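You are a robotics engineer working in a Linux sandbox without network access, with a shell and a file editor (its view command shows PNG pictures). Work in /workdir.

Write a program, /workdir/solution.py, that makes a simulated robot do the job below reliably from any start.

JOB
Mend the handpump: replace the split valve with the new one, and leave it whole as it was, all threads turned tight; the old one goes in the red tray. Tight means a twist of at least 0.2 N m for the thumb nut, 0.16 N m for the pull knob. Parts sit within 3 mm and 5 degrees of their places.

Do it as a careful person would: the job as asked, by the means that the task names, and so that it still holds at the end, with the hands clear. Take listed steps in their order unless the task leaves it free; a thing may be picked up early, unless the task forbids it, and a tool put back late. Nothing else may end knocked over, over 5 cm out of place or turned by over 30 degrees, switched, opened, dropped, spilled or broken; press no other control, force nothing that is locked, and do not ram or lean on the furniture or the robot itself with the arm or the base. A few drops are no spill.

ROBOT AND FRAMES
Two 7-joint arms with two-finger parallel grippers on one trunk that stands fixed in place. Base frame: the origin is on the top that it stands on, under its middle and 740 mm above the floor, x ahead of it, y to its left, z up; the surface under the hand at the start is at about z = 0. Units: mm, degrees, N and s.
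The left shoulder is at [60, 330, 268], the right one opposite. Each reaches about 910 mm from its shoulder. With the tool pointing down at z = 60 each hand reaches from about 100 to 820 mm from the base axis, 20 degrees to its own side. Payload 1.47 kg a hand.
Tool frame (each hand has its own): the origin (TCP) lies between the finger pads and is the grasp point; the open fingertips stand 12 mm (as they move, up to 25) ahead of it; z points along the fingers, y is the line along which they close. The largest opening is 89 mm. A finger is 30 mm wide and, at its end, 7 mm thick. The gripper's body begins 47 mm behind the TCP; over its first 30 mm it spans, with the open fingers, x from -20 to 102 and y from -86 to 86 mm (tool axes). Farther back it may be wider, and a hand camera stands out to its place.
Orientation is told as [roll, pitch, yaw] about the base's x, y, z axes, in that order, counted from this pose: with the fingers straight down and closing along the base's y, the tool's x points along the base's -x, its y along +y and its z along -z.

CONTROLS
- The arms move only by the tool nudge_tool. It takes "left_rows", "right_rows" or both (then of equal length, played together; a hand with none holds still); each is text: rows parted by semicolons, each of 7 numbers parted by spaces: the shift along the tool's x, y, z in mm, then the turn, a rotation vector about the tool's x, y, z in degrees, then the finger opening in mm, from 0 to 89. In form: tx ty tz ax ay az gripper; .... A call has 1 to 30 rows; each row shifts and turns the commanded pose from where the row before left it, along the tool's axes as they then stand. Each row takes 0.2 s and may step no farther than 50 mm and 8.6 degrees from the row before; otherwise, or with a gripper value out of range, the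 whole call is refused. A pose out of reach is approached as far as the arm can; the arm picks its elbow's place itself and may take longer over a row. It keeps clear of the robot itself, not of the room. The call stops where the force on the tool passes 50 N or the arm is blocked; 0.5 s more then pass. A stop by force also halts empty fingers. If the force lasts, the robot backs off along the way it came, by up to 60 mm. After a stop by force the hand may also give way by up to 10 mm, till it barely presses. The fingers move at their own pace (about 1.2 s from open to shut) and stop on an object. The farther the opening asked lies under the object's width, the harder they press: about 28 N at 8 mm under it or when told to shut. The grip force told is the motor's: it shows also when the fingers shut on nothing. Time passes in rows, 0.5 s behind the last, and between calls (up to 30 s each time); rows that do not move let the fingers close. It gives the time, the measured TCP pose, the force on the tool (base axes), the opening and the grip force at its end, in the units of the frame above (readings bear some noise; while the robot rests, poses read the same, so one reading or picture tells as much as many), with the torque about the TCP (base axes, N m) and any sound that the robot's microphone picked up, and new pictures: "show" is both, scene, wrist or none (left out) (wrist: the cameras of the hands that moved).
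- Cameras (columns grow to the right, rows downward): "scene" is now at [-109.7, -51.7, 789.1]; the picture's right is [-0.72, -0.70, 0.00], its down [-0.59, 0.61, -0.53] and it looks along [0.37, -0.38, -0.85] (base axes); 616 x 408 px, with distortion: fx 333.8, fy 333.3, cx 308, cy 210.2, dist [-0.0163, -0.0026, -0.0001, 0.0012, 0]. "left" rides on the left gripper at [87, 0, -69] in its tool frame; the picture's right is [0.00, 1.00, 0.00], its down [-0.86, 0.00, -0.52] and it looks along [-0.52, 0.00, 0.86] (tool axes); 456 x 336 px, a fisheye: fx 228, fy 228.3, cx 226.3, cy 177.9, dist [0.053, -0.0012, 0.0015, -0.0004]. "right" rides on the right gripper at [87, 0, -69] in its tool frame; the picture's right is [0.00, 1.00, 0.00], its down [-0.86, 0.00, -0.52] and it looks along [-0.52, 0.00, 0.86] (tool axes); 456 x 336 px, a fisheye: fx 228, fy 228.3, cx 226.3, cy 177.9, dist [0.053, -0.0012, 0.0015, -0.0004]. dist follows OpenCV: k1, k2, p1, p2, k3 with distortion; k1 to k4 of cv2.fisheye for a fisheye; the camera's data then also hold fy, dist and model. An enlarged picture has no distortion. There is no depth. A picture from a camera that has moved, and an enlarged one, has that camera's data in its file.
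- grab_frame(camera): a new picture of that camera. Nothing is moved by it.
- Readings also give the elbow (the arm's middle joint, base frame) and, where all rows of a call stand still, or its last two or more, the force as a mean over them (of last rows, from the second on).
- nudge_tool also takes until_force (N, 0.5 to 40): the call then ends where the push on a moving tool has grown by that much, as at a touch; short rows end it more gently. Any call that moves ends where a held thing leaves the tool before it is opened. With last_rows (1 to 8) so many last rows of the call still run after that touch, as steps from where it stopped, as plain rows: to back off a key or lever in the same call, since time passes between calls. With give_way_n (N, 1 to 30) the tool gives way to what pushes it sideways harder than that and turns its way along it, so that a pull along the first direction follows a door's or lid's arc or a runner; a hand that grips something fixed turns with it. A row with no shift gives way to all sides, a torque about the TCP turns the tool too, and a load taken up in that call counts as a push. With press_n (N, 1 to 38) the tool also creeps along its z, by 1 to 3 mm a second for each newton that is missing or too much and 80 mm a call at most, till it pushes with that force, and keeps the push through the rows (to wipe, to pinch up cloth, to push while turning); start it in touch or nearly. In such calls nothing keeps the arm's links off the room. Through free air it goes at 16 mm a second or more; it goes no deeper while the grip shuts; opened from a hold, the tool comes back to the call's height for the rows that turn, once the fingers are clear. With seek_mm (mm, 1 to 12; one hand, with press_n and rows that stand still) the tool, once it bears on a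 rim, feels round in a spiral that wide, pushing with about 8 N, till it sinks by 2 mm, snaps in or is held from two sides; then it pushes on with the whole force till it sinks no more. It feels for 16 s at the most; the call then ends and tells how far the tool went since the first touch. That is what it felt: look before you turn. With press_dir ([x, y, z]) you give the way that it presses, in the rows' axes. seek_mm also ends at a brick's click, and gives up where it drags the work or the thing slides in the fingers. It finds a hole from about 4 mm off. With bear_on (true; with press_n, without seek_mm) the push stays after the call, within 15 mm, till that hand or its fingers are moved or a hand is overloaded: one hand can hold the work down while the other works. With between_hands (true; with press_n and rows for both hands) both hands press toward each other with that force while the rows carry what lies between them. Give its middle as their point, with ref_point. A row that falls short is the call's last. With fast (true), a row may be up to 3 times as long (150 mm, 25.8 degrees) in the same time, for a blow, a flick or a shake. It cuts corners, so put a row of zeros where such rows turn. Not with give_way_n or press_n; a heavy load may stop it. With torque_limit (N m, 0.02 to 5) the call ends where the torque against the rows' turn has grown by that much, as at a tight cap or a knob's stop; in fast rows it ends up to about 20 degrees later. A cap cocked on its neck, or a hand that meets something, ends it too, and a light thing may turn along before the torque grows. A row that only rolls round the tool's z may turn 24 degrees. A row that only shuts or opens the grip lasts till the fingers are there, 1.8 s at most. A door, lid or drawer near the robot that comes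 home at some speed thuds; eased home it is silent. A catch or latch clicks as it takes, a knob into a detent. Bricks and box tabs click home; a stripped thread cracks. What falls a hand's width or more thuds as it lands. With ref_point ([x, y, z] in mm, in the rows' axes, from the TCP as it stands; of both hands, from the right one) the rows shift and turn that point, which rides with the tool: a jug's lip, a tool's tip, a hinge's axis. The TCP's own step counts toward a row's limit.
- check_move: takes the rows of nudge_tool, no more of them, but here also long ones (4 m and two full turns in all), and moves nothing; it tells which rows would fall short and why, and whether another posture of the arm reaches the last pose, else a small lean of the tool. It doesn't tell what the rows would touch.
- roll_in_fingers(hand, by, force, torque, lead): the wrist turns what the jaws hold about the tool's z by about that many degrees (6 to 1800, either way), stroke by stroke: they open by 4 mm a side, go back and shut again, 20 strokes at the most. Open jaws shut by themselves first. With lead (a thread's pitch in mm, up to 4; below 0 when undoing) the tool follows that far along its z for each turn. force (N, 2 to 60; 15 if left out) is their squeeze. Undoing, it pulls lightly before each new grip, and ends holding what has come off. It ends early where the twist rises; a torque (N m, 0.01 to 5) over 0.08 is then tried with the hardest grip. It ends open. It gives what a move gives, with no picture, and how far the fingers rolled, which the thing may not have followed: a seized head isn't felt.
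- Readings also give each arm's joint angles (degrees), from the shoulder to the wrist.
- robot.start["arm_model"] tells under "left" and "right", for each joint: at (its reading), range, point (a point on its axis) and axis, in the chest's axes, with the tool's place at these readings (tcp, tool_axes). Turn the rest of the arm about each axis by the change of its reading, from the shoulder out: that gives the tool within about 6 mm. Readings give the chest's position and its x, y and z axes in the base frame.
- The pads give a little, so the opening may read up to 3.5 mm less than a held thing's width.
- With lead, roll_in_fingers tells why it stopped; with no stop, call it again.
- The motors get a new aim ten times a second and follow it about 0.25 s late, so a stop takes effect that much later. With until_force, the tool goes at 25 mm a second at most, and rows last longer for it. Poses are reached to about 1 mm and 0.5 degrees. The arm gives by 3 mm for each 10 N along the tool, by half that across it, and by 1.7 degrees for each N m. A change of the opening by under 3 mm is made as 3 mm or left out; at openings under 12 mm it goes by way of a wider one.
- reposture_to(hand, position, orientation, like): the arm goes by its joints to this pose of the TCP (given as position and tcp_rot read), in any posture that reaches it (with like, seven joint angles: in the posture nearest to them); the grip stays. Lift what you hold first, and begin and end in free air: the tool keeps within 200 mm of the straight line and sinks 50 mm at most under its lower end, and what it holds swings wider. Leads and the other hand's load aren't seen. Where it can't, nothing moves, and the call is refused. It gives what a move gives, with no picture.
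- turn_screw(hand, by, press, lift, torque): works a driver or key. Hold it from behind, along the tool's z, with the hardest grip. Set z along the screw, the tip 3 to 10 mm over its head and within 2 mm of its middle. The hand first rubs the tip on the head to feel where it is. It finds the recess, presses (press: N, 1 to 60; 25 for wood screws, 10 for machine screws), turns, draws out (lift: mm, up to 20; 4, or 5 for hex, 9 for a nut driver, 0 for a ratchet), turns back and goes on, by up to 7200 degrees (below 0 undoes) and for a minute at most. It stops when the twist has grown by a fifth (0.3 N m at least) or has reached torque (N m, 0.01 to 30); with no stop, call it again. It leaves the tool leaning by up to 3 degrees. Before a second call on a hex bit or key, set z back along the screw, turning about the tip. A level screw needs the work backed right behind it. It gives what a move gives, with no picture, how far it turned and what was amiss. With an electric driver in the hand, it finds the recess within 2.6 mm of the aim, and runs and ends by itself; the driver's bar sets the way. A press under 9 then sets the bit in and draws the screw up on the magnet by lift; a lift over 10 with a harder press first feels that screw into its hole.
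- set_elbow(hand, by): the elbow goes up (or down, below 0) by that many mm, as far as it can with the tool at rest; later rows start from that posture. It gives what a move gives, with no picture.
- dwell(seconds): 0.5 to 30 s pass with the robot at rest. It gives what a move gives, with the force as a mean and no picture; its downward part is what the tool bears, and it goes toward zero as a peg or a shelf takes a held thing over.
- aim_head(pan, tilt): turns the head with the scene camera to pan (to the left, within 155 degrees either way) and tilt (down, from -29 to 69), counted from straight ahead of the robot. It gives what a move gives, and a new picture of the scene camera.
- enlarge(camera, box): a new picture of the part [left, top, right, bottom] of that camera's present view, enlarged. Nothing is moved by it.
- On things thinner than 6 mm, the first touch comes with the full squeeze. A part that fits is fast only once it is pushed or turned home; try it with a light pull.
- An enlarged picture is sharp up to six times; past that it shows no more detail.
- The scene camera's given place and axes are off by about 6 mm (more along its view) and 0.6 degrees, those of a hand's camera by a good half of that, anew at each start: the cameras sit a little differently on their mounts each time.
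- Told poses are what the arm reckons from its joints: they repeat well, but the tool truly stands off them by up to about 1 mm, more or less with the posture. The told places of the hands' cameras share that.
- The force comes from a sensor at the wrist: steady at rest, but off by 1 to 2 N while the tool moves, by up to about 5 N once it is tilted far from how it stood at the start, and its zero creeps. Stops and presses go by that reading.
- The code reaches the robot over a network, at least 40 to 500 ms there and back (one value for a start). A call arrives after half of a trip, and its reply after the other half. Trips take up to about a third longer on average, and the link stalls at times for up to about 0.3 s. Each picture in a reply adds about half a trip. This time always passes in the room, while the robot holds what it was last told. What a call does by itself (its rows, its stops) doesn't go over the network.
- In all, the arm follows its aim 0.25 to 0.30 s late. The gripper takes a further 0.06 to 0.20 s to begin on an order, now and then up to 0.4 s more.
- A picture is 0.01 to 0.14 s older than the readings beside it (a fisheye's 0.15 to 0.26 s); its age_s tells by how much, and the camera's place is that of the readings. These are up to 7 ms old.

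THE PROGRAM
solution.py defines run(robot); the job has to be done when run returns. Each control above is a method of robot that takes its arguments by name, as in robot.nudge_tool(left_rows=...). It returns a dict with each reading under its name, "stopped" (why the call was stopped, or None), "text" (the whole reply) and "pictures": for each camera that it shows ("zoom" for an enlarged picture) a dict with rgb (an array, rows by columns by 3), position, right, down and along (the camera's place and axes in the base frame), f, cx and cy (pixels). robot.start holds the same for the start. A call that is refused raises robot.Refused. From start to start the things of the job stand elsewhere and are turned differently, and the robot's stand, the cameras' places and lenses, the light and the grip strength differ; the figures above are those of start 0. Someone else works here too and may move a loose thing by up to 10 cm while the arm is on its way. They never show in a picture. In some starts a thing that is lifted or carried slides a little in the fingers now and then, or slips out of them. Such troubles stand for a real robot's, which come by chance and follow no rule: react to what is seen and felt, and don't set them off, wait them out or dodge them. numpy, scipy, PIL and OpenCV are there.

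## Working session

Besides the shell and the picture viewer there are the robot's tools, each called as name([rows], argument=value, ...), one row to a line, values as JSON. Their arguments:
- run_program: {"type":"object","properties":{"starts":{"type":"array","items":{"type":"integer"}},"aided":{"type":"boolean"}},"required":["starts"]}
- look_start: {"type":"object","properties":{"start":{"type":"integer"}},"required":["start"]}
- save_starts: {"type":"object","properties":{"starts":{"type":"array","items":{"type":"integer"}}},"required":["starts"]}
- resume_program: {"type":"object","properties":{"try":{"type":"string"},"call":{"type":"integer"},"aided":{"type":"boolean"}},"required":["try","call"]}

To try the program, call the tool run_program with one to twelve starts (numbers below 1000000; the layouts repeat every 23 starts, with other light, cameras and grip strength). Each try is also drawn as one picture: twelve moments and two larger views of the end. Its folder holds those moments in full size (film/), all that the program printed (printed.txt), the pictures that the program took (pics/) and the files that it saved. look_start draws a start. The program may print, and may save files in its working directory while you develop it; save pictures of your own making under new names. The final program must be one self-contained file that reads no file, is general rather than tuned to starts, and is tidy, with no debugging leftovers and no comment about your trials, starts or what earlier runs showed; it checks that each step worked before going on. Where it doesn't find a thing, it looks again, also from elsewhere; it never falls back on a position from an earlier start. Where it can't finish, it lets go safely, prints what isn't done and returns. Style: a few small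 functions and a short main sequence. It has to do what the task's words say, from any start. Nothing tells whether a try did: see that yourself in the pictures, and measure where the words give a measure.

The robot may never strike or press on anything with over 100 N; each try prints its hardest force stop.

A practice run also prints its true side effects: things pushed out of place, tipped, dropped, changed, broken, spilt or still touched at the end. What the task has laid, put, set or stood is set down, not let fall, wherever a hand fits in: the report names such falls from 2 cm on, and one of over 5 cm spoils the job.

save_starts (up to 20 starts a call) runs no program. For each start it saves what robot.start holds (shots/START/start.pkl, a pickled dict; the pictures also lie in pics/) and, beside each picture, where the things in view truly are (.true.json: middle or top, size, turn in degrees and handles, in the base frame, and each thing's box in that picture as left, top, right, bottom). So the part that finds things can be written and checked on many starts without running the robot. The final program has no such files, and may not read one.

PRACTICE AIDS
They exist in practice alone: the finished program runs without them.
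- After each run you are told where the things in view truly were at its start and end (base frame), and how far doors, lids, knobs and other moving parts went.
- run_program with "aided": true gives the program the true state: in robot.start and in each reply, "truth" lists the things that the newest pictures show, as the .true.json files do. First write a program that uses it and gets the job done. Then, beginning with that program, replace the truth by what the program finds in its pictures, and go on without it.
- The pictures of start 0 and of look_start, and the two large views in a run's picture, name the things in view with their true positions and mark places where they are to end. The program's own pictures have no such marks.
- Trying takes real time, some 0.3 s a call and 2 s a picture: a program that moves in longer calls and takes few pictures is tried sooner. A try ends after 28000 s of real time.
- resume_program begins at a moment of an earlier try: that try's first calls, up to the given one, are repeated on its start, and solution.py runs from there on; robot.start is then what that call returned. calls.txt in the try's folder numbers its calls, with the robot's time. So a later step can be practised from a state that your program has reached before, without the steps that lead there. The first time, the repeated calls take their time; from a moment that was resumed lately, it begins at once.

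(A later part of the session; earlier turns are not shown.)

```bash
cd /workdir; mkdir -p view; cat > mont.py <<'E'
import sys,cv2,numpy as np
def mont(files,cols,out,scale=1.0,labels=True):
    ims=[cv2.imread(f) if isinstance(f,str) else f for f in files]
    ims=[cv2.resize(i,None,fx=scale,fy=scale,interpolation=cv2.INTER_CUBIC if scale>1 else cv2.INTER_AREA) for i in ims]
    h=max(i.shape[0] for i in ims); w=max(i.shape[1] for i in ims)
    rows=(len(ims)+cols-1)//cols
    M=np.zeros((rows*h,cols*w,3),np.uint8)
    for k,i in enumerate(ims):
        r,c=divmod(k,cols); M[r*h:r*h+i.shape[0],c*w:c*w+i.shape[1]]=i
        if labels and isinstance(files[k],str):
            t=files[k].replace('/pics','').replace('.png','')[-34:]
            cv2.putText(M,t,(c*w+3,r*h+12),0,0.4,(0,0,0),3);cv2.putText(M,t,(c*w+3,r*h+12),0,0.4,(0,255,255),1)
    cv2.imwrite(out,M)
if __name__=='__main__':
    mont(sys.argv[4:],int(sys.argv[2]),sys.argv[1],float(sys.argv[3]))
E
python3 mont.py view/a.png 3 1 shots/{0,1,2,3,6,12,13,17,21}/pics/000_scene.png
```

```text
(no output)
```

View /workdir/view/a.png

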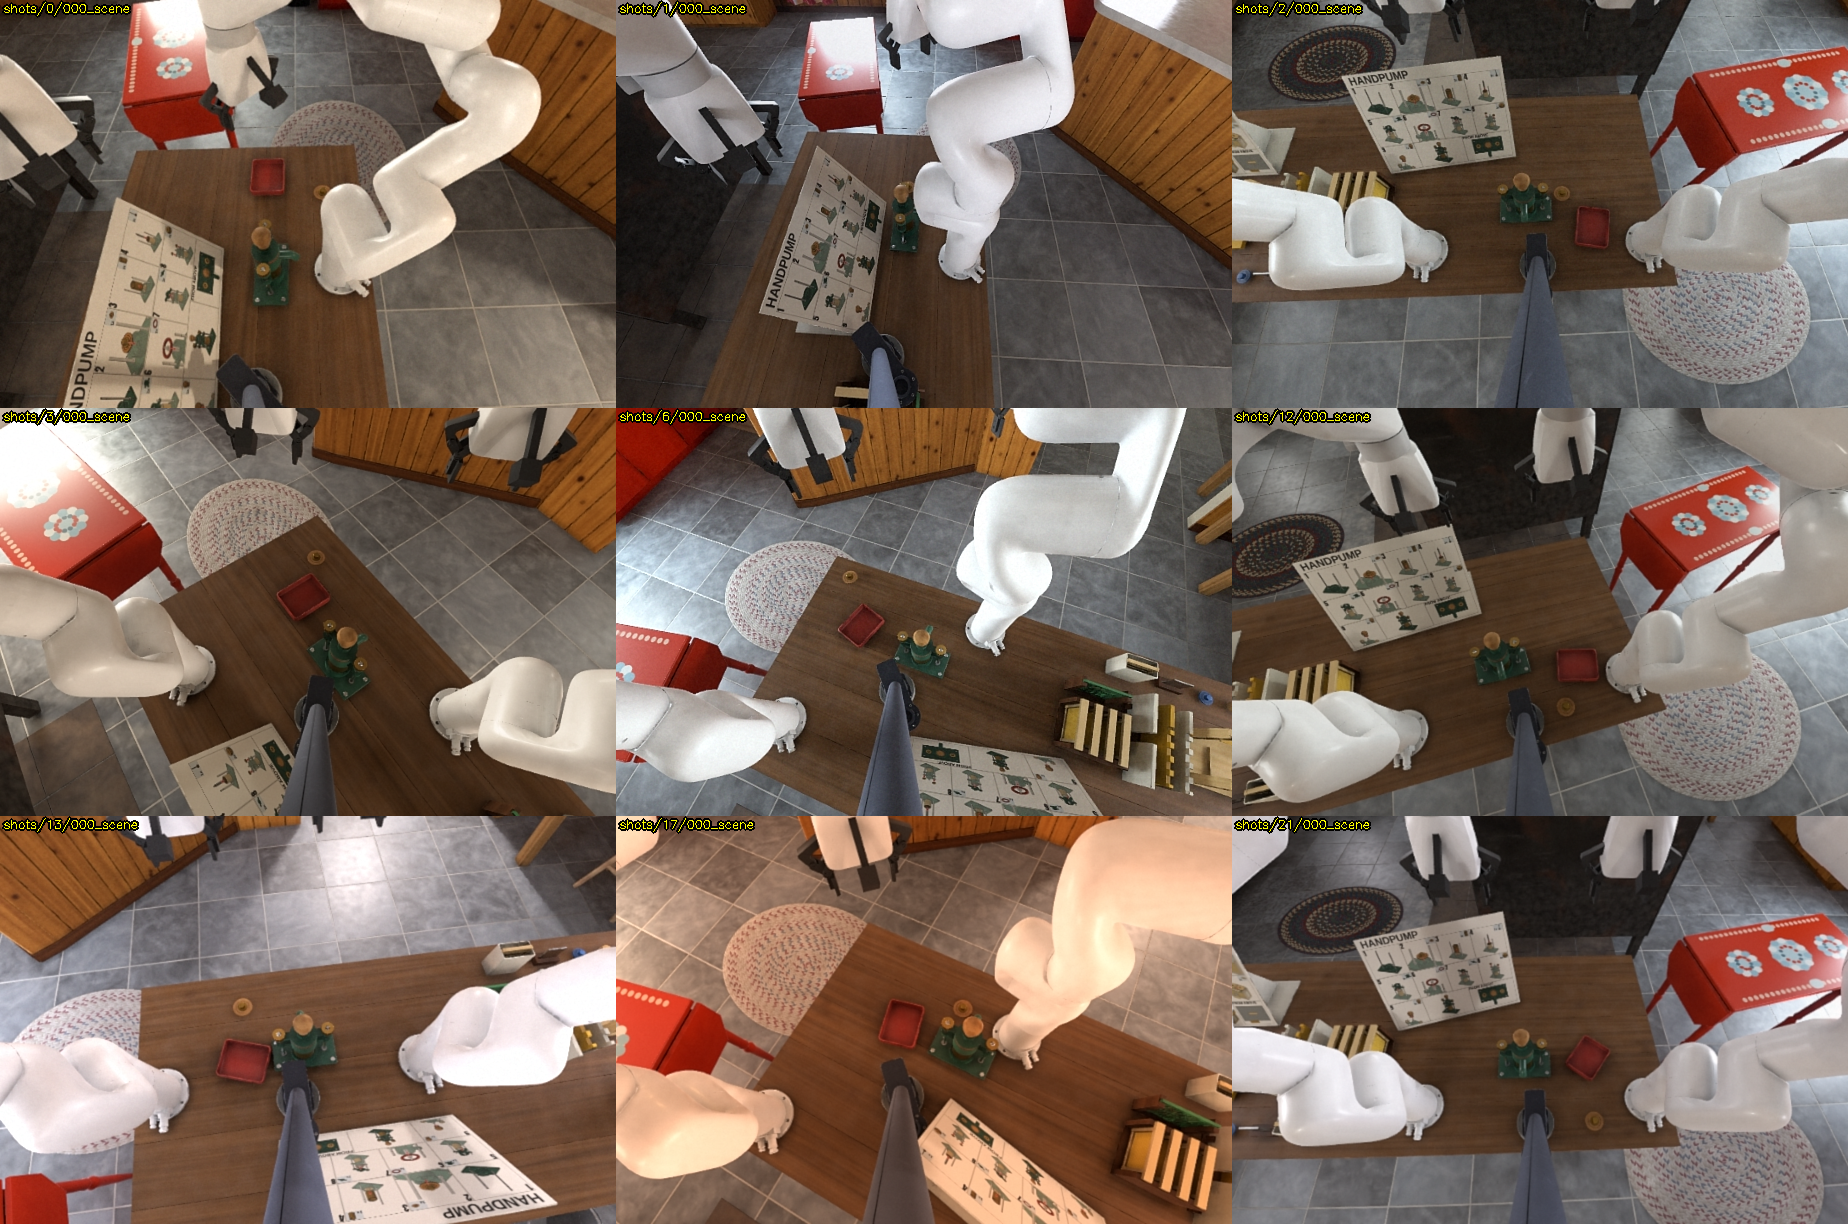

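```bash
cd /workdir; cat > solution.py <<'E'
import numpy as np
from PIL import Image
def run(robot):
    for i,box in enumerate([[105,50,200,120],[180,45,290,120],[125,105,215,180],[195,95,295,170],[255,160,335,230],[105,45,295,180]]):
        r=robot.enlarge(camera='scene',box=box)
        z=r['pictures']['zoom']
        print({k:v for k,v in z.items() if k!='rgb'}, z['rgb'].shape, r['text'][:300])
E
```

```text
(no output)
```

run_program(starts=[2], aided=true)

```text
start 2: the program ran to its end; ended at 2 s after 6 calls; force stops 0; side effects: none; picture: runs/003_start2/film.png
truly, at the start (base frame, mm): new valve middle [230.0, -87.0, 10.0], turned 90.0 degrees; pump barrel middle [180.0, 30.0, 62.0], turned -90.0 degrees; spout head middle [158.0, 30.0, 111.0], turned -90.0 degrees; red gasket middle [180.0, 30.0, 136.0], turned -90.0 degrees; guide plate middle [180.0, 30.0, 151.0], turned -90.0 degrees; thumb nut middle [180.0, 82.0, 155.0], turned -90.0 degrees; thumb nut middle [180.0, -22.0, 155.0], turned -90.0 degrees; pull knob middle [180.0, 30.0, 197.0], turned -90.0 degrees; red tray top [111.0, -170.0, 4.0], turned -10.0 degrees; leaflet middle [445.0, 280.0, 133.0], turned -83.0 degrees
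truly, at the end (base frame, mm): new valve middle [230.0, -87.0, 10.0], turned 90.0 degrees; pump barrel middle [180.0, 30.0, 62.0], turned -90.0 degrees; spout head middle [158.0, 30.0, 111.0], turned -90.0 degrees; red gasket middle [180.0, 30.0, 136.0], turned -90.0 degrees; guide plate middle [180.0, 30.0, 151.0], turned -90.0 degrees; thumb nut middle [180.0, 82.0, 155.0], turned -90.0 degrees; thumb nut middle [180.0, -22.0, 155.0], turned -90.0 degrees; pull knob middle [180.0, 30.0, 197.0], turned -90.0 degrees; red tray top [111.0, -170.0, 4.0], turned -10.0 degrees; leaflet middle [445.0, 280.0, 133.0], turned -83.0 degrees
{'position': array([-103.9,   -2.3,  775.4]), 'right': array([-0.041 , -0.9992,  0.    ]), 'down': array([-0.9394,  0.0386, -0.3407]), 'along': array([ 0.3404, -0.014 , -0.9402]), 'f': 1460.5, 'cx': 1197.4, 'cy': 920.9, 'age_s': 0.104} (411, 616, 3) 5.62 times; it has an f, cx and cy of its own
{'position': array([-103.9,   -2.3,  775.4]), 'right': array([-0.041 , -0.9992,  0.    ]), 'down': array([-0.9394,  0.0385, -0.3407]), 'along': array([ 0.3404, -0.014 , -0.9402]), 'f': 1384.6, 'cx': 702.4, 'cy': 893.1, 'age_s': 0.082} (411, 616, 3) 5.33 times; it has an f, cx and cy of its own
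{'position': array([-103.9,   -2.3,  775.4]), 'right': array([-0.041 , -0.9992,  0.    ]), 'down': array([-0.9394,  0.0385, -0.3407]), 'along': array([ 0.3404, -0.014 , -0.9402]), 'f': 1395.7, 'cx': 1057.5, 'cy': 573.6, 'age_s': 0.094} (411, 616, 3) 5.37 times; it has an f, cx and cy of its own
{'position': array([-103.9,   -2.3,  775.4]), 'right': array([-0.041 , -0.9992,  0.    ]), 'down': array([-0.9394,  0.0385, -0.3407]), 'along': array([ 0.3404, -0.014 , -0.9402]), 'f': 1405.2, 'cx': 651.5, 'cy': 628.3, 'age_s': 0.109} (411, 616, 3) 5.41 times; it has an f, cx and cy of its own
{'position': array([-103.9,   -2.3,  775.4]), 'right': array([-0.041 , -0.9992,  0.    ]), 'down': array([-0.9394,  0.0385, -0.3407]), 'along': array([ 0.3404, -0.014 , -0.9402]), 'f': 1520.2, 'cx': 384.5, 'cy': 294.5, 'age_s': 0.097} (411, 616, 3) 5.85 times; it has an f, cx and cy of its own
{'position': array([-103.9,   -2.3,  775.4]), 'right': array([-0.041 , -0.9992,  0.    ]), 'down': array([-0.9394,  0.0385, -0.3407]), 'along': array([ 0.3404, -0.014 , -0.9402]), 'f': 768.7, 'cx': 634.8, 'cy': 500.1, 'age_s': 0.089} (411, 616, 3) 2.96 times; it has an f, cx and cy of its own
```

```bash
cd /workdir; ls -R runs/003_start2; cat runs/003_start2/calls.txt; python3 mont.py view/a.png 2 1.4 runs/003_start2/pics/*zoom*.png
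```

```text
runs/003_start2:
calls.txt
film
film.png
pics
printed.txt
solution.py

runs/003_start2/film:
00_0s.png
01_0s.png
02_0s.png
03_0s.png
04_0s.png
05_0s.png
06_2s.png
07_2s.png
08_2s.png
09_2s.png
10_2s.png
11_2s.png

runs/003_start2/pics:
000_left.json
000_left.png
000_right.json
000_right.png
000_scene.json
000_scene.png
001_zoom.json
001_zoom.png
002_zoom.json
002_zoom.png
003_zoom.json
003_zoom.png
004_zoom.json
004_zoom.png
005_zoom.json
005_zoom.png
006_zoom.json
006_zoom.png
1 0.2 s enlarge
2 0.6 s enlarge
3 0.9 s enlarge
4 1.3 s enlarge
5 1.7 s enlarge
6 2.0 s enlarge
```

View /workdir/view/a.png

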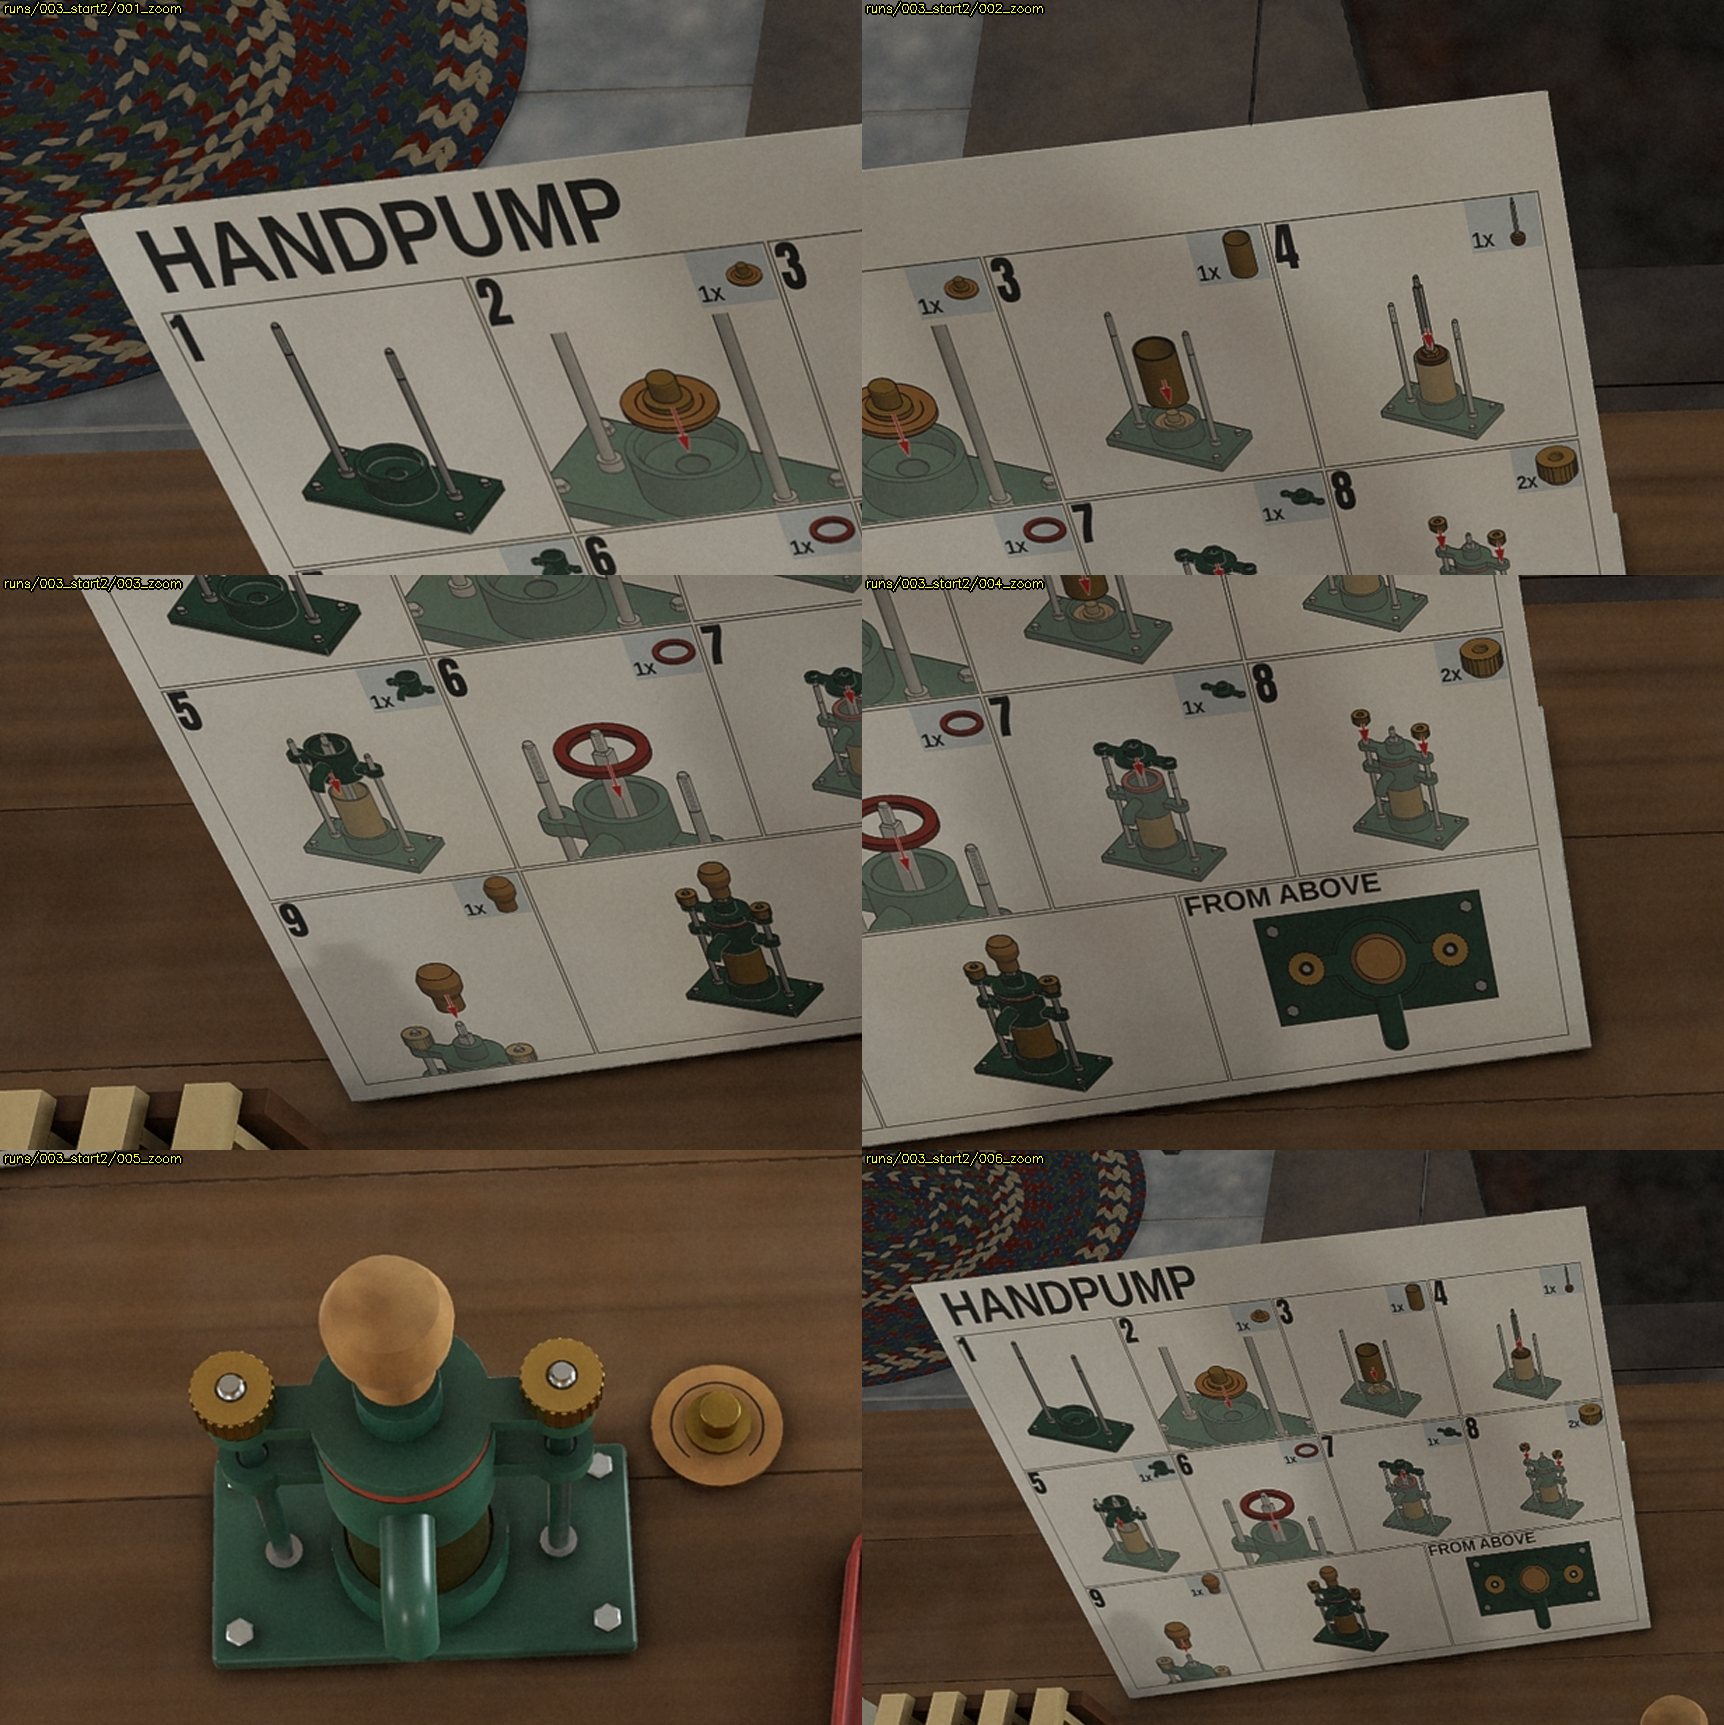

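View /workdir/runs/003_start2/film.png

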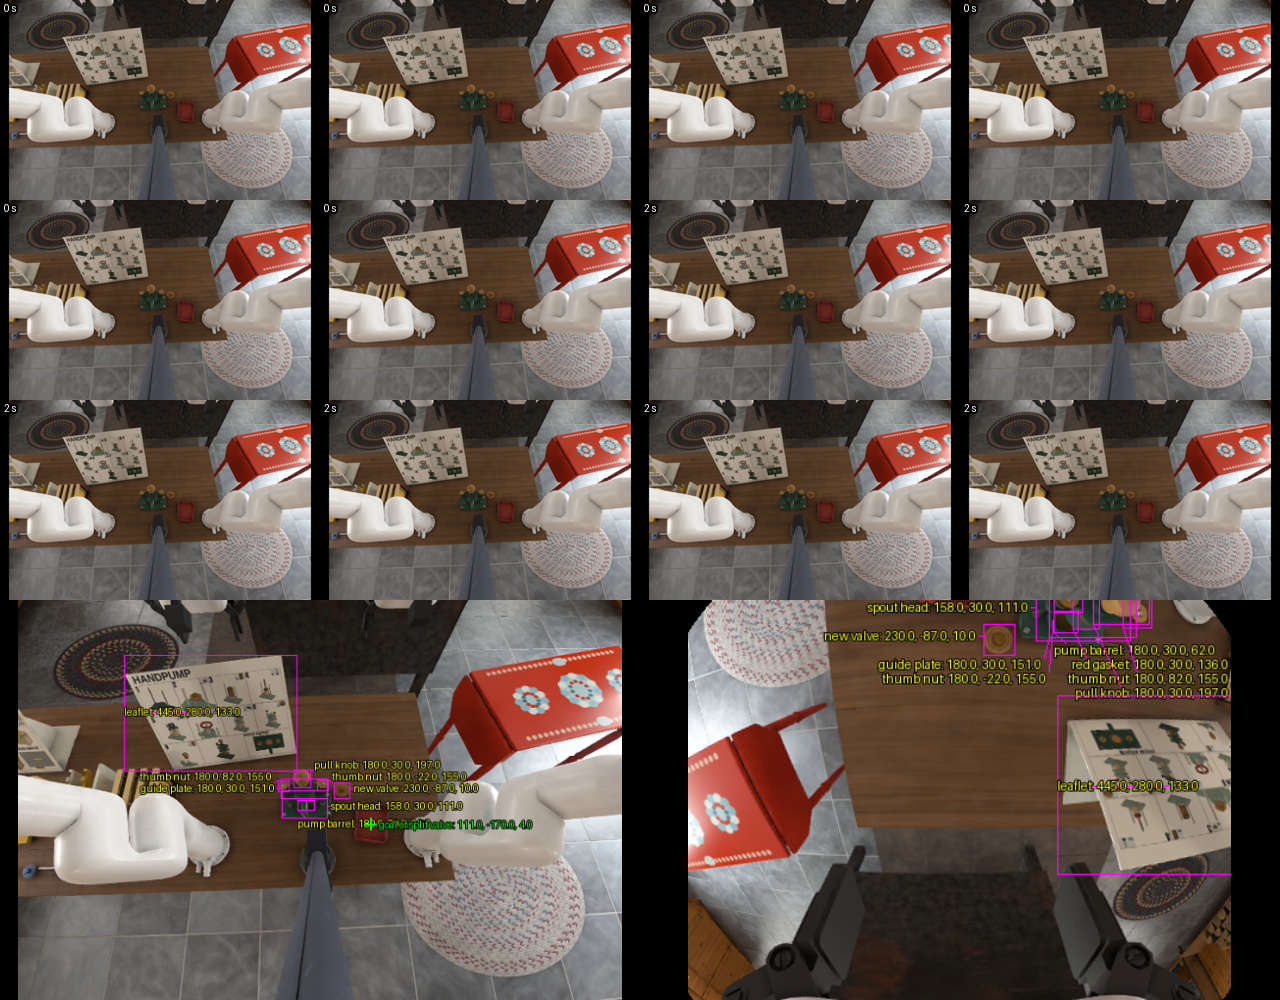

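```bash
cd /workdir; mkdir -p dev; cat > dev/base.py <<'E'
import numpy as np, cv2, json, pickle, time
from scipy.spatial.transform import Rotation as Rot
R0=np.diag([-1.,1.,-1.])
def rot(rpy): return Rot.from_euler('xyz',rpy,degrees=True).as_matrix()@R0
def rpy_of(R): return Rot.from_matrix(R@R0).as_euler('xyz',degrees=True)
def down(yaw): return rot([0,0,yaw])
def look_R(z,x):
    z=np.array(z,float);z/=np.linalg.norm(z);x=np.array(x,float);x=x-z*(x@z);x/=np.linalg.norm(x)
    return np.c_[x,np.cross(z,x),z]
class Bot:
    def __init__(s,robot):
        s.r=robot; s.st=dict(robot.start); s.grip={h:min(89,round(s.st[h+'_width']+.2)) for h in('left','right')}
    def call(s,name,**k):
        r=getattr(s.r,name)(**k); s.st.update({a:b for a,b in r.items()}); return r
    def p(s,h): return np.array(s.st[h+'_position'],float)
    def R(s,h): return rot(s.st[h+'_tcp_rot'])
    def rows(s,h,p=None,R=None,g=None,step=45,astep=8,n=None,p0=None,Ra=None):
        p0=s.p(h) if p0 is None else p0; Ra=s.R(h) if Ra is None else Ra
        p=p0 if p is None else np.array(p,float); R=Ra if R is None else R
        g=s.grip[h] if g is None else g
        rv=Rot.from_matrix(Ra.T@R).as_rotvec()
        n=n or int(max(1,np.ceil(np.linalg.norm(p-p0)/step),np.ceil(np.degrees(np.linalg.norm(rv))/astep)))
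        out=[]
        for i in range(n):
            Ri=Ra@Rot.from_rotvec(rv*i/n).as_matrix()
            out.append([*(Ri.T@(p-p0)/n),*np.degrees(rv/n),g])
        return out
    @staticmethod
    def txt(rows): return '; '.join(' '.join('%.3f'%v for v in r) for r in rows)
    def play(s,h,rows,**k):
        for i in range(0,len(rows),30):
            r=s.call('nudge_tool',**{h+'_rows':s.txt(rows[i:i+30])},**k)
            if r['stopped']: break
        s.grip[h]=rows[-1][6]
        return r
    def go(s,h,p=None,R=None,g=None,step=45,astep=8,n=None,**k):
        r=s.play(h,s.rows(h,p,R,g,step,astep,n),**k); s.say(h,r); return r
    def width(s,h,g,**k):
        r=s.play(h,[[0,0,0,0,0,0,g]],**k); s.say(h,r); return r
    def say(s,h,r=None):
        t=s.st
        print('t',t['t'],h,t[h+'_position'],t[h+'_tcp_rot'],'F',t[h+'_contact_force'],'T',t[h+'_ft_torque'],'w',t[h+'_width'],t[h+'_finger_force'],'q',t[h+'_joint angles'],'| stopped:',r and r['stopped'],s.extra(r))
    @staticmethod
    def extra(r):
        if not r: return ''
        return ' // '.join(l for l in r['text'].split('\n') if not l.startswith(('t:','left_','right_','chest','head pan')))
    def truth(s,name):
        return [t for t in s.st.get('truth',[]) if t['name']==name]
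    def zoom(s,cam,box): return s.r.enlarge(camera=cam,box=[int(b) for b in box])['pictures']['zoom']
    def frame(s,cam):
        r=s.r.grab_frame(camera=cam); 
        if 'truth' in r: s.st['truth']=r['truth']
        return r['pictures'][cam]
def project(pic,P):
    d=np.asarray(P,float)-np.array(pic['position'])
    x,y,z=d@np.array(pic['right']),d@np.array(pic['down']),d@np.array(pic['along'])
    f=pic['f'];fy=pic.get('fy',f)
    if pic.get('model')=='fisheye':
        r=np.hypot(x,y)+1e-9;th=np.arctan2(r,z);k=pic['dist']
        td=th*(1+k[0]*th**2+k[1]*th**4+k[2]*th**6+k[3]*th**8);u,v=x/r*td,y/r*td
    else:
        u,v=x/z,y/z
        if 'dist' in pic:
            k=pic['dist'];r2=u*u+v*v;a=1+k[0]*r2+k[1]*r2**2+k[4]*r2**3
            u,v=u*a+2*k[2]*u*v+k[3]*(r2+2*u*u),v*a+k[2]*(r2+2*v*v)+2*k[3]*u*v
    return np.stack([pic['cx']+f*u,pic['cy']+fy*v],-1)
def zoom_at(b,cam,pic,P,half):
    u,v=project(pic,P);H,W=pic['rgb'].shape[:2]
    return b.zoom(cam,[max(0,u-half),max(0,v-half*H/W),min(W,u+half),min(H,v+half*H/W)])
E
cat > dev/e1.py <<'E'
def run(robot):
    b=Bot(robot)
    print(type(robot.start['truth']), str(robot.start['truth'])[:300])
    print([a for a in dir(robot) if not a.startswith('_')])
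    t0=time.time()
    r=b.go('left',[380,250,450],down(0))
    print(r['text']); print(r.keys())
    # right hand horizontal, pointing +y, camera (tool x) towards +x
    b.go('right',[300,-50,330],look_R([0,1,0],[-1,0,0]))
    r=b.call('aim_head',pan=-12,tilt=50); pic=r['pictures']['scene']
    zoom_at(b,'scene',pic,b.p('right')-90*b.R('right')[:,2],110)
    b.go('right',None,look_R([0,1,0],[-.66,0,.75]))
    zoom_at(b,'scene',pic,b.p('right')-90*b.R('right')[:,2],110)
    b.width('right',50)
    zoom_at(b,'scene',pic,b.p('right')-90*b.R('right')[:,2],110)
    b.width('right',16)
    zoom_at(b,'scene',pic,b.p('right')-90*b.R('right')[:,2],110)
    b.go('right',None,look_R([0,1,0],[-.75,0,-.66]))
    zoom_at(b,'scene',pic,b.p('right')-90*b.R('right')[:,2],110)
    b.width('right',89)
    zoom_at(b,'scene',pic,b.p('right')-90*b.R('right')[:,2],110)
    print(time.time()-t0)
E
cat > mk.sh <<'E'
#!/bin/bash
cd /workdir; cat dev/base.py "$@" > solution.py
E
chmod +x mk.sh; ./mk.sh dev/e1.py
```

```text
(no output)
```

run_program(starts=[2], aided=true)

```text
start 2: the program ran to its end; ended at 19 s after 14 calls; force stops 0; side effects: none; picture: runs/004_start2/film.png
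truly, at the start (base frame, mm): new valve middle [230.0, -87.0, 10.0], turned 90.0 degrees; pump barrel middle [180.0, 30.0, 62.0], turned -90.0 degrees; spout head middle [158.0, 30.0, 111.0], turned -90.0 degrees; red gasket middle [180.0, 30.0, 136.0], turned -90.0 degrees; guide plate middle [180.0, 30.0, 151.0], turned -90.0 degrees; thumb nut middle [180.0, 82.0, 155.0], turned -90.0 degrees; thumb nut middle [180.0, -22.0, 155.0], turned -90.0 degrees; pull knob middle [180.0, 30.0, 197.0], turned -90.0 degrees; red tray top [111.0, -170.0, 4.0], turned -10.0 degrees; leaflet middle [445.0, 280.0, 133.0], turned -83.0 degrees
truly, at the end (base frame, mm): new valve middle [230.0, -87.0, 10.0], turned 90.0 degrees; pump barrel middle [180.0, 30.0, 62.0], turned -90.0 degrees; spout head middle [158.0, 30.0, 111.0], turned -90.0 degrees; guide plate middle [180.0, 30.0, 151.0], turned -90.0 degrees; thumb nut middle [180.0, 82.0, 155.0], turned -90.0 degrees; thumb nut middle [180.0, -22.0, 155.0], turned -90.0 degrees; pull knob middle [180.0, 30.0, 197.0], turned -90.0 degrees; red tray top [111.0, -170.0, 4.0], turned -10.0 degrees; leaflet middle [445.0, 280.0, 133.0], turned -83.0 degrees; red tray middle [111.0, -170.0, 12.0], turned -10.0 degrees
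 88.8
left_finger_force: 0.1
left_joint angles: [71.2, -32.7, -35.2, 102.0, -18.8, 104.9, -144.5]
left_elbow: [48.8, 455.0, 538.1]
right_position: [357.8, -158.2, 450.0]
right_tcp_rot: [0.1, 0.0, 0.1]
right_contact_force: [0.0, 0.1, -0.1]
right_ft_torque: [-0.01, 0.0, 0.0]
right_width: 88.8
right_finger_force: 0.1
right_joint angles: [66.0, -24.1, -24.9, 100.7, -10.1, 101.2, -139.1]
right_elbow: [49.0, -409.0, 554.9]
left joints allow a turn about the tool's z of: [80.0, -350.0]
chest position: [0.1, -0.1, 267.9]
chest axes: [[1.0, 0.0, 0.0], [0.0, 1.0, 0.0], [0.0, 0.0, 1.0]]
head pan, tilt: [-2.3, 70.1]
dict_keys(['stopped', 'text', 't', 'left_position', 'left_tcp_rot', 'left_contact_force', 'left_ft_torque', 'left_width', 'left_finger_force', 'left_joint angles', 'left_elbow', 'right_position', 'right_tcp_rot', 'right_contact_force', 'right_ft_torque', 'right_width', 'right_finger_force', 'right_joint angles', 'right_elbow', "left joints allow a turn about the tool's z of", 'chest position', 'chest axes', 'head pan, tilt', 'truth', 'pictures'])
t 4.5 right [300.0, -50.3, 329.9] [90.2, -0.1, 0.1] F [1.8, -0.1, 2.5] T [-0.32, -0.07, 0.35] w 88.8 0.0 q [88.3, -89.6, -73.5, 172.9, 7.4, 8.7, -170.9] | stopped: None right joints allow a turn about the tool's z of: [360.0, -50.0]
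t 8.7 right [300.1, -50.6, 329.7] [89.7, 48.9, -0.4] F [2.1, -0.3, 2.1] T [-0.27, -0.07, 0.36] w 88.8 0.0 q [87.4, -86.2, -66.8, 172.2, 26.6, 9.6, -134.3] | stopped: None right joints allow a turn about the tool's z of: [340.0, -100.0]
t 10.7 right [300.5, -50.5, 329.9] [89.9, 48.6, -0.3] F [1.7, -0.1, 2.4] T [-0.29, -0.06, 0.32] w 50.0 0.0 q [87.5, -86.3, -67.0, 172.1, 26.4, 9.6, -134.6] | stopped: None right joints allow a turn about the tool's z of: [340.0, -100.0]
t 12.6 right [300.5, -50.5, 329.9] [89.9, 48.6, -0.3] F [1.8, 0.0, 2.4] T [-0.3, -0.06, 0.34] w 16.0 0.0 q [87.5, -86.3, -67.0, 172.1, 26.4, 9.6, -134.6] | stopped: None right joints allow a turn about the tool's z of: [340.0, -100.0]
t 16.2 right [300.2, -50.2, 329.5] [90.4, -41.5, -0.3] F [1.7, 0.0, 2.5] T [-0.33, -0.06, 0.32] w 16.0 0.1 q [90.8, -99.7, -89.8, 170.1, -46.5, 13.0, -175.7] | stopped: None right joints allow a turn about the tool's z of: [360.0, -10.0]
t 18.8 right [300.4, -50.3, 329.5] [90.4, -41.3, -0.3] F [1.7, -0.1, 2.5] T [-0.33, -0.06, 0.32] w 88.8 0.1 q [90.8, -99.7, -89.8, 170.1, -46.4, 13.0, -175.6] | stopped: None right joints allow a turn about the tool's z of: [360.0, -10.0]
14.440183162689209
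```

```bash
cd /workdir; python3 mont.py view/a.png 2 1.2 runs/004_start2/pics/*zoom*.png; cat runs/004_start2/pics/*zoom*.json
```

```text
{"position": [-81.0, -16.7, 799.7], "right": [-0.2069, -0.9784, 0.0], "down": [-0.7491, 0.1584, -0.6433], "along": [0.6294, -0.1331, -0.7656], "f": 724.5, "cx": 260.6, "cy": 211.3, "age_s": 0.111}{"position": [-81.0, -16.7, 799.7], "right": [-0.2069, -0.9784, 0.0], "down": [-0.7491, 0.1584, -0.6433], "along": [0.6294, -0.1331, -0.7656], "f": 724.5, "cx": 260.6, "cy": 210.0, "age_s": 0.093}{"position": [-81.0, -16.7, 799.7], "right": [-0.2069, -0.9784, 0.0], "down": [-0.7491, 0.1584, -0.6433], "along": [0.6294, -0.1331, -0.7656], "f": 724.5, "cx": 260.6, "cy": 210.0, "age_s": 0.098}{"position": [-81.0, -16.7, 799.7], "right": [-0.2069, -0.9784, 0.0], "down": [-0.7491, 0.1584, -0.6433], "along": [0.6294, -0.1331, -0.7656], "f": 724.5, "cx": 260.6, "cy": 210.0, "age_s": 0.082}{"position": [-81.0, -16.7, 799.7], "right": [-0.2069, -0.9784, 0.0], "down": [-0.7491, 0.1584, -0.6433], "along": [0.6294, -0.1331, -0.7656], "f": 724.5, "cx": 260.6, "cy": 208.6, "age_s": 0.11}{"position": [-81.0, -16.7, 799.7], "right": [-0.2069, -0.9784, 0.0], "down": [-0.7491, 0.1584, -0.6433], "along": [0.6294, -0.1331, -0.7656], "f": 724.5, "cx": 260.6, "cy": 210.0, "age_s": 0.096}
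```

View /workdir/view/a.png

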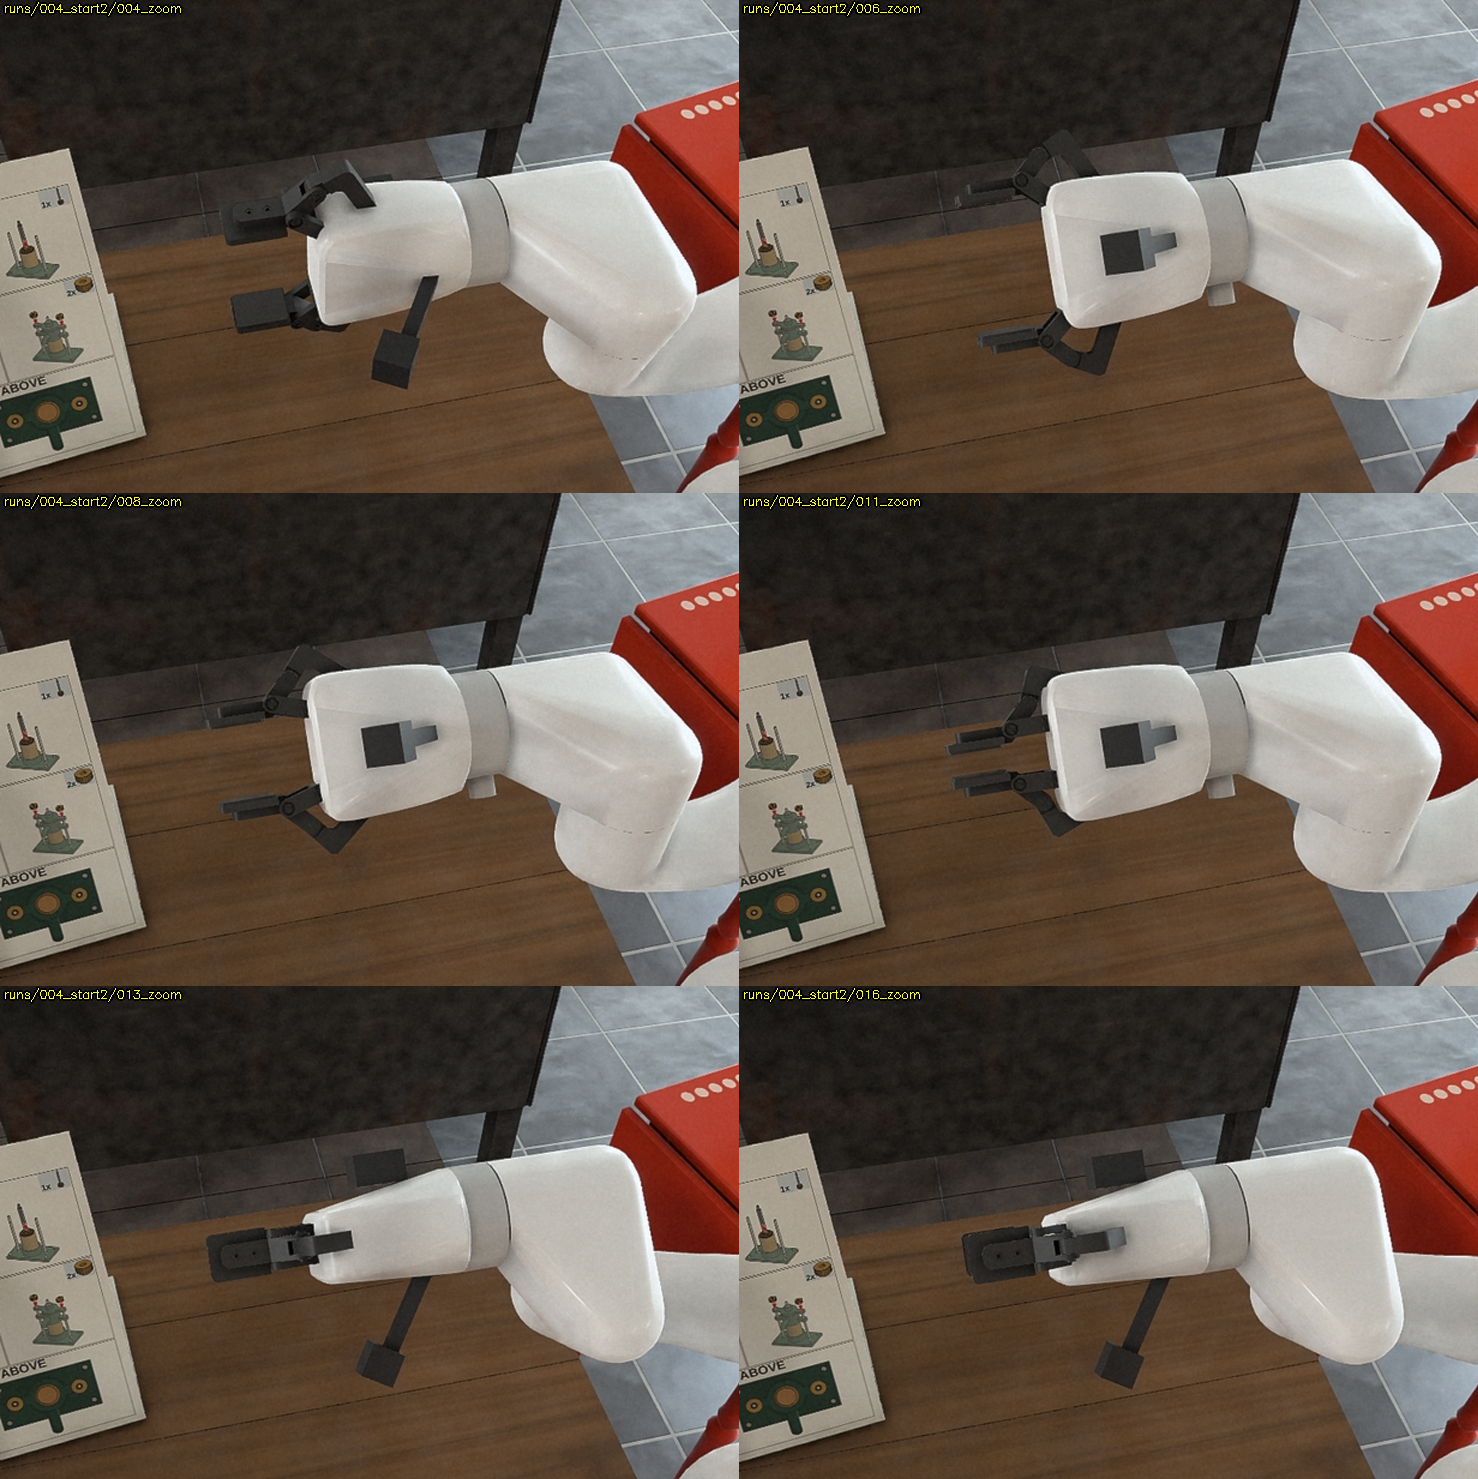

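```bash
cd /workdir; cat >> dev/base.py <<'E'
def cam_pose(C,target,flip=True):
    C=np.array(C,float);a=np.array(target,float)-C;a/=np.linalg.norm(a)
    d=np.array([0,0,-1.]);d=d-a*(a@d);d/=np.linalg.norm(d)
    if flip:d=-d
    z=.856*a-.517*d;x=-.517*a-.856*d
    R=look_R(z,x)
    return C-87*R[:,0]+69*R[:,2],R
E
cat > dev/e2.py <<'E'
def run(robot):
    b=Bot(robot)
    t0=time.time()
    P=np.array([180,30,0.])
    p,R=cam_pose([380,-90,200],P+[0,0,120])
    print(p,rpy_of(R))
    r=b.call('reposture_to',hand='right',position=list(p+[0,0,100]),orientation=list(rpy_of(R))); b.say('right',r)
    b.go('right',p,R)
    pic=b.frame('right')
    zoom_at(b,'right',pic,P+[0,0,170],85)
    zoom_at(b,'right',pic,P+[0,0,70],85)
    b.go('left',P+[0,0,330],down(0),g=60)
    pic=b.frame('left')
    zoom_at(b,'left',pic,P+[0,0,150],100)
    b.go('left',P+[0,0,213],down(0),step=20)
    b.width('left',30)
    pic=b.frame('right')
    zoom_at(b,'right',pic,P+[0,0,190],60)
    r=b.call('roll_in_fingers',hand='left',by=-720,force=30,lead=-2); b.say('left',r)
    zoom_at(b,'right',pic,P+[0,0,190],60)
    b.frame('right')
    for t in b.st['truth']: print(t)
    print(time.time()-t0)
E
./mk.sh dev/e2.py
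```

```text
(no output)
```

run_program(starts=[2], aided=true)

```text
start 2: the program ran to its end; ended at 78 s after 15 calls; force stops 0; side effects: none; picture: runs/005_start2/film.png
truly, at the start (base frame, mm): new valve middle [230.0, -87.0, 10.0], turned 90.0 degrees; pump barrel middle [180.0, 30.0, 62.0], turned -90.0 degrees; spout head middle [158.0, 30.0, 111.0], turned -90.0 degrees; red gasket middle [180.0, 30.0, 136.0], turned -90.0 degrees; guide plate middle [180.0, 30.0, 151.0], turned -90.0 degrees; thumb nut middle [180.0, 82.0, 155.0], turned -90.0 degrees; thumb nut middle [180.0, -22.0, 155.0], turned -90.0 degrees; pull knob middle [180.0, 30.0, 197.0], turned -90.0 degrees; red tray top [111.0, -170.0, 4.0], turned -10.0 degrees; leaflet middle [445.0, 280.0, 133.0], turned -83.0 degrees
truly, at the end (base frame, mm): new valve middle [230.0, -87.0, 10.0], turned 90.0 degrees; pump barrel middle [180.0, 30.0, 62.0], turned -90.0 degrees; pump plunger middle [180.0, 30.0, 115.0], turned -84.0 degrees; spout head middle [158.0, 30.0, 111.0], turned -90.0 degrees; red gasket middle [180.0, 30.0, 136.0], turned -90.0 degrees; guide plate middle [180.0, 30.0, 151.0], turned -90.0 degrees; thumb nut middle [180.0, 82.0, 155.0], turned -90.0 degrees; thumb nut middle [180.0, -22.0, 155.0], turned -90.0 degrees; pull knob middle [180.0, 30.0, 199.0], turned -91.0 degrees; red tray top [111.0, -170.0, 4.0], turned -10.0 degrees; red tray middle [111.0, -170.0, 12.0], turned -10.0 degrees; leaflet middle [445.0, 280.0, 133.0], turned -83.0 degrees
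2 left [179.4, 29.4, 330.5] [0.2, -0.1, 0.1] F [0.4, -0.2, 0.1] T [0.02, 0.06, 0.0] w 60.0 0.0 q [78.6, -30.5, -7.6, 128.0, -4.1, 82.4, -107.4] | stopped: None left joints allow a turn about the tool's z of: [120.0, -340.0]
t 11.9 left [181.2, 30.0, 212.8] [-0.2, 0.1, 0.0] F [0.3, -0.2, 0.1] T [0.03, 0.04, 0.0] w 60.0 0.1 q [78.9, -28.6, -9.9, 146.0, -5.2, 62.2, -107.4] | stopped: None left joints allow a turn about the tool's z of: [120.0, -340.0]
t 13.5 left [181.0, 30.0, 213.0] [-0.3, 0.1, 0.0] F [0.2, -0.2, 0.2] T [0.02, 0.04, 0.0] w 39.5 22.2 q [78.9, -28.7, -9.9, 146.0, -5.2, 62.2, -107.4] | stopped: None left joints allow a turn about the tool's z of: [120.0, -340.0]
t 77.6 left [180.2, 30.5, 216.9] [0.3, -0.7, 178.0] F [0.1, 0.2, 0.2] T [-0.04, 0.02, 0.0] w 57.5 0.1 q [36.0, -32.4, 28.0, 145.0, 16.9, 65.4, 50.9] | stopped: None fingers rolled: -720.0 // strokes: 6
{'name': 'new valve', 'centre': [230.0, -87.0, 10.0], 'size': [52.0, 52.0, 19.0], 'yaw': 90.0, 'tilt': 0, 'foot_top_z': [0.0, 19.0]}
{'name': 'pump barrel', 'centre': [180.0, 30.0, 62.0], 'size': [52.0, 52.0, 68.0], 'yaw': -90.0, 'tilt': 0, 'foot_top_z': [28.0, 96.0]}
{'name': 'pump plunger', 'centre': [180.0, 30.0, 115.0], 'size': [44.0, 42.0, 144.0], 'yaw': -84.0, 'tilt': 0, 'foot_top_z': [43.0, 187.0]}
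{'name': 'spout head', 'centre': [158.0, 30.0, 111.0], 'size': [127.0, 103.0, 45.0], 'yaw': -90.0, 'tilt': 0, 'foot_top_z': [89.0, 134.0]}
{'name': 'red gasket', 'centre': [180.0, 30.0, 136.0], 'size': [59.0, 59.0, 5.0], 'yaw': -90.0, 'tilt': 0, 'foot_top_z': [134.0, 139.0]}
{'name': 'guide plate', 'centre': [180.0, 30.0, 151.0], 'size': [127.0, 60.0, 24.0], 'yaw': -90.0, 'tilt': 0, 'foot_top_z': [139.0, 163.0]}
{'name': 'thumb nut', 'centre': [180.0, 82.0, 155.0], 'size': [25.0, 25.0, 16.0], 'yaw': -90.0, 'tilt': 0, 'foot_top_z': [147.0, 163.0]}
{'name': 'thumb nut', 'centre': [180.0, -22.0, 155.0], 'size': [25.0, 25.0, 16.0], 'yaw': -90.0, 'tilt': 0, 'foot_top_z': [147.0, 163.0]}
{'name': 'pull knob', 'centre': [180.0, 30.0, 199.0], 'size': [40.0, 40.0, 47.0], 'yaw': -91.0, 'tilt': 0, 'foot_top_z': [175.0, 223.0]}
{'name': 'red tray', 'top': [111.0, -170.0, 4.0], 'size': [112.0, 88.0], 'yaw': -10.0}
{'name': 'red tray', 'centre': [111.0, -170.0, 12.0], 'size': [120.0, 96.0, 24.0], 'yaw': -10.0, 'tilt': 0, 'foot_top_z': [0.0, 24.0]}
{'name': 'leaflet', 'centre': [445.0, 280.0, 133.0], 'size': [420.0, 193.0, 265.0], 'yaw': -83.0, 'tilt': 0, 'foot_top_z': [0.0, 265.0]}
169.75207710266113
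```

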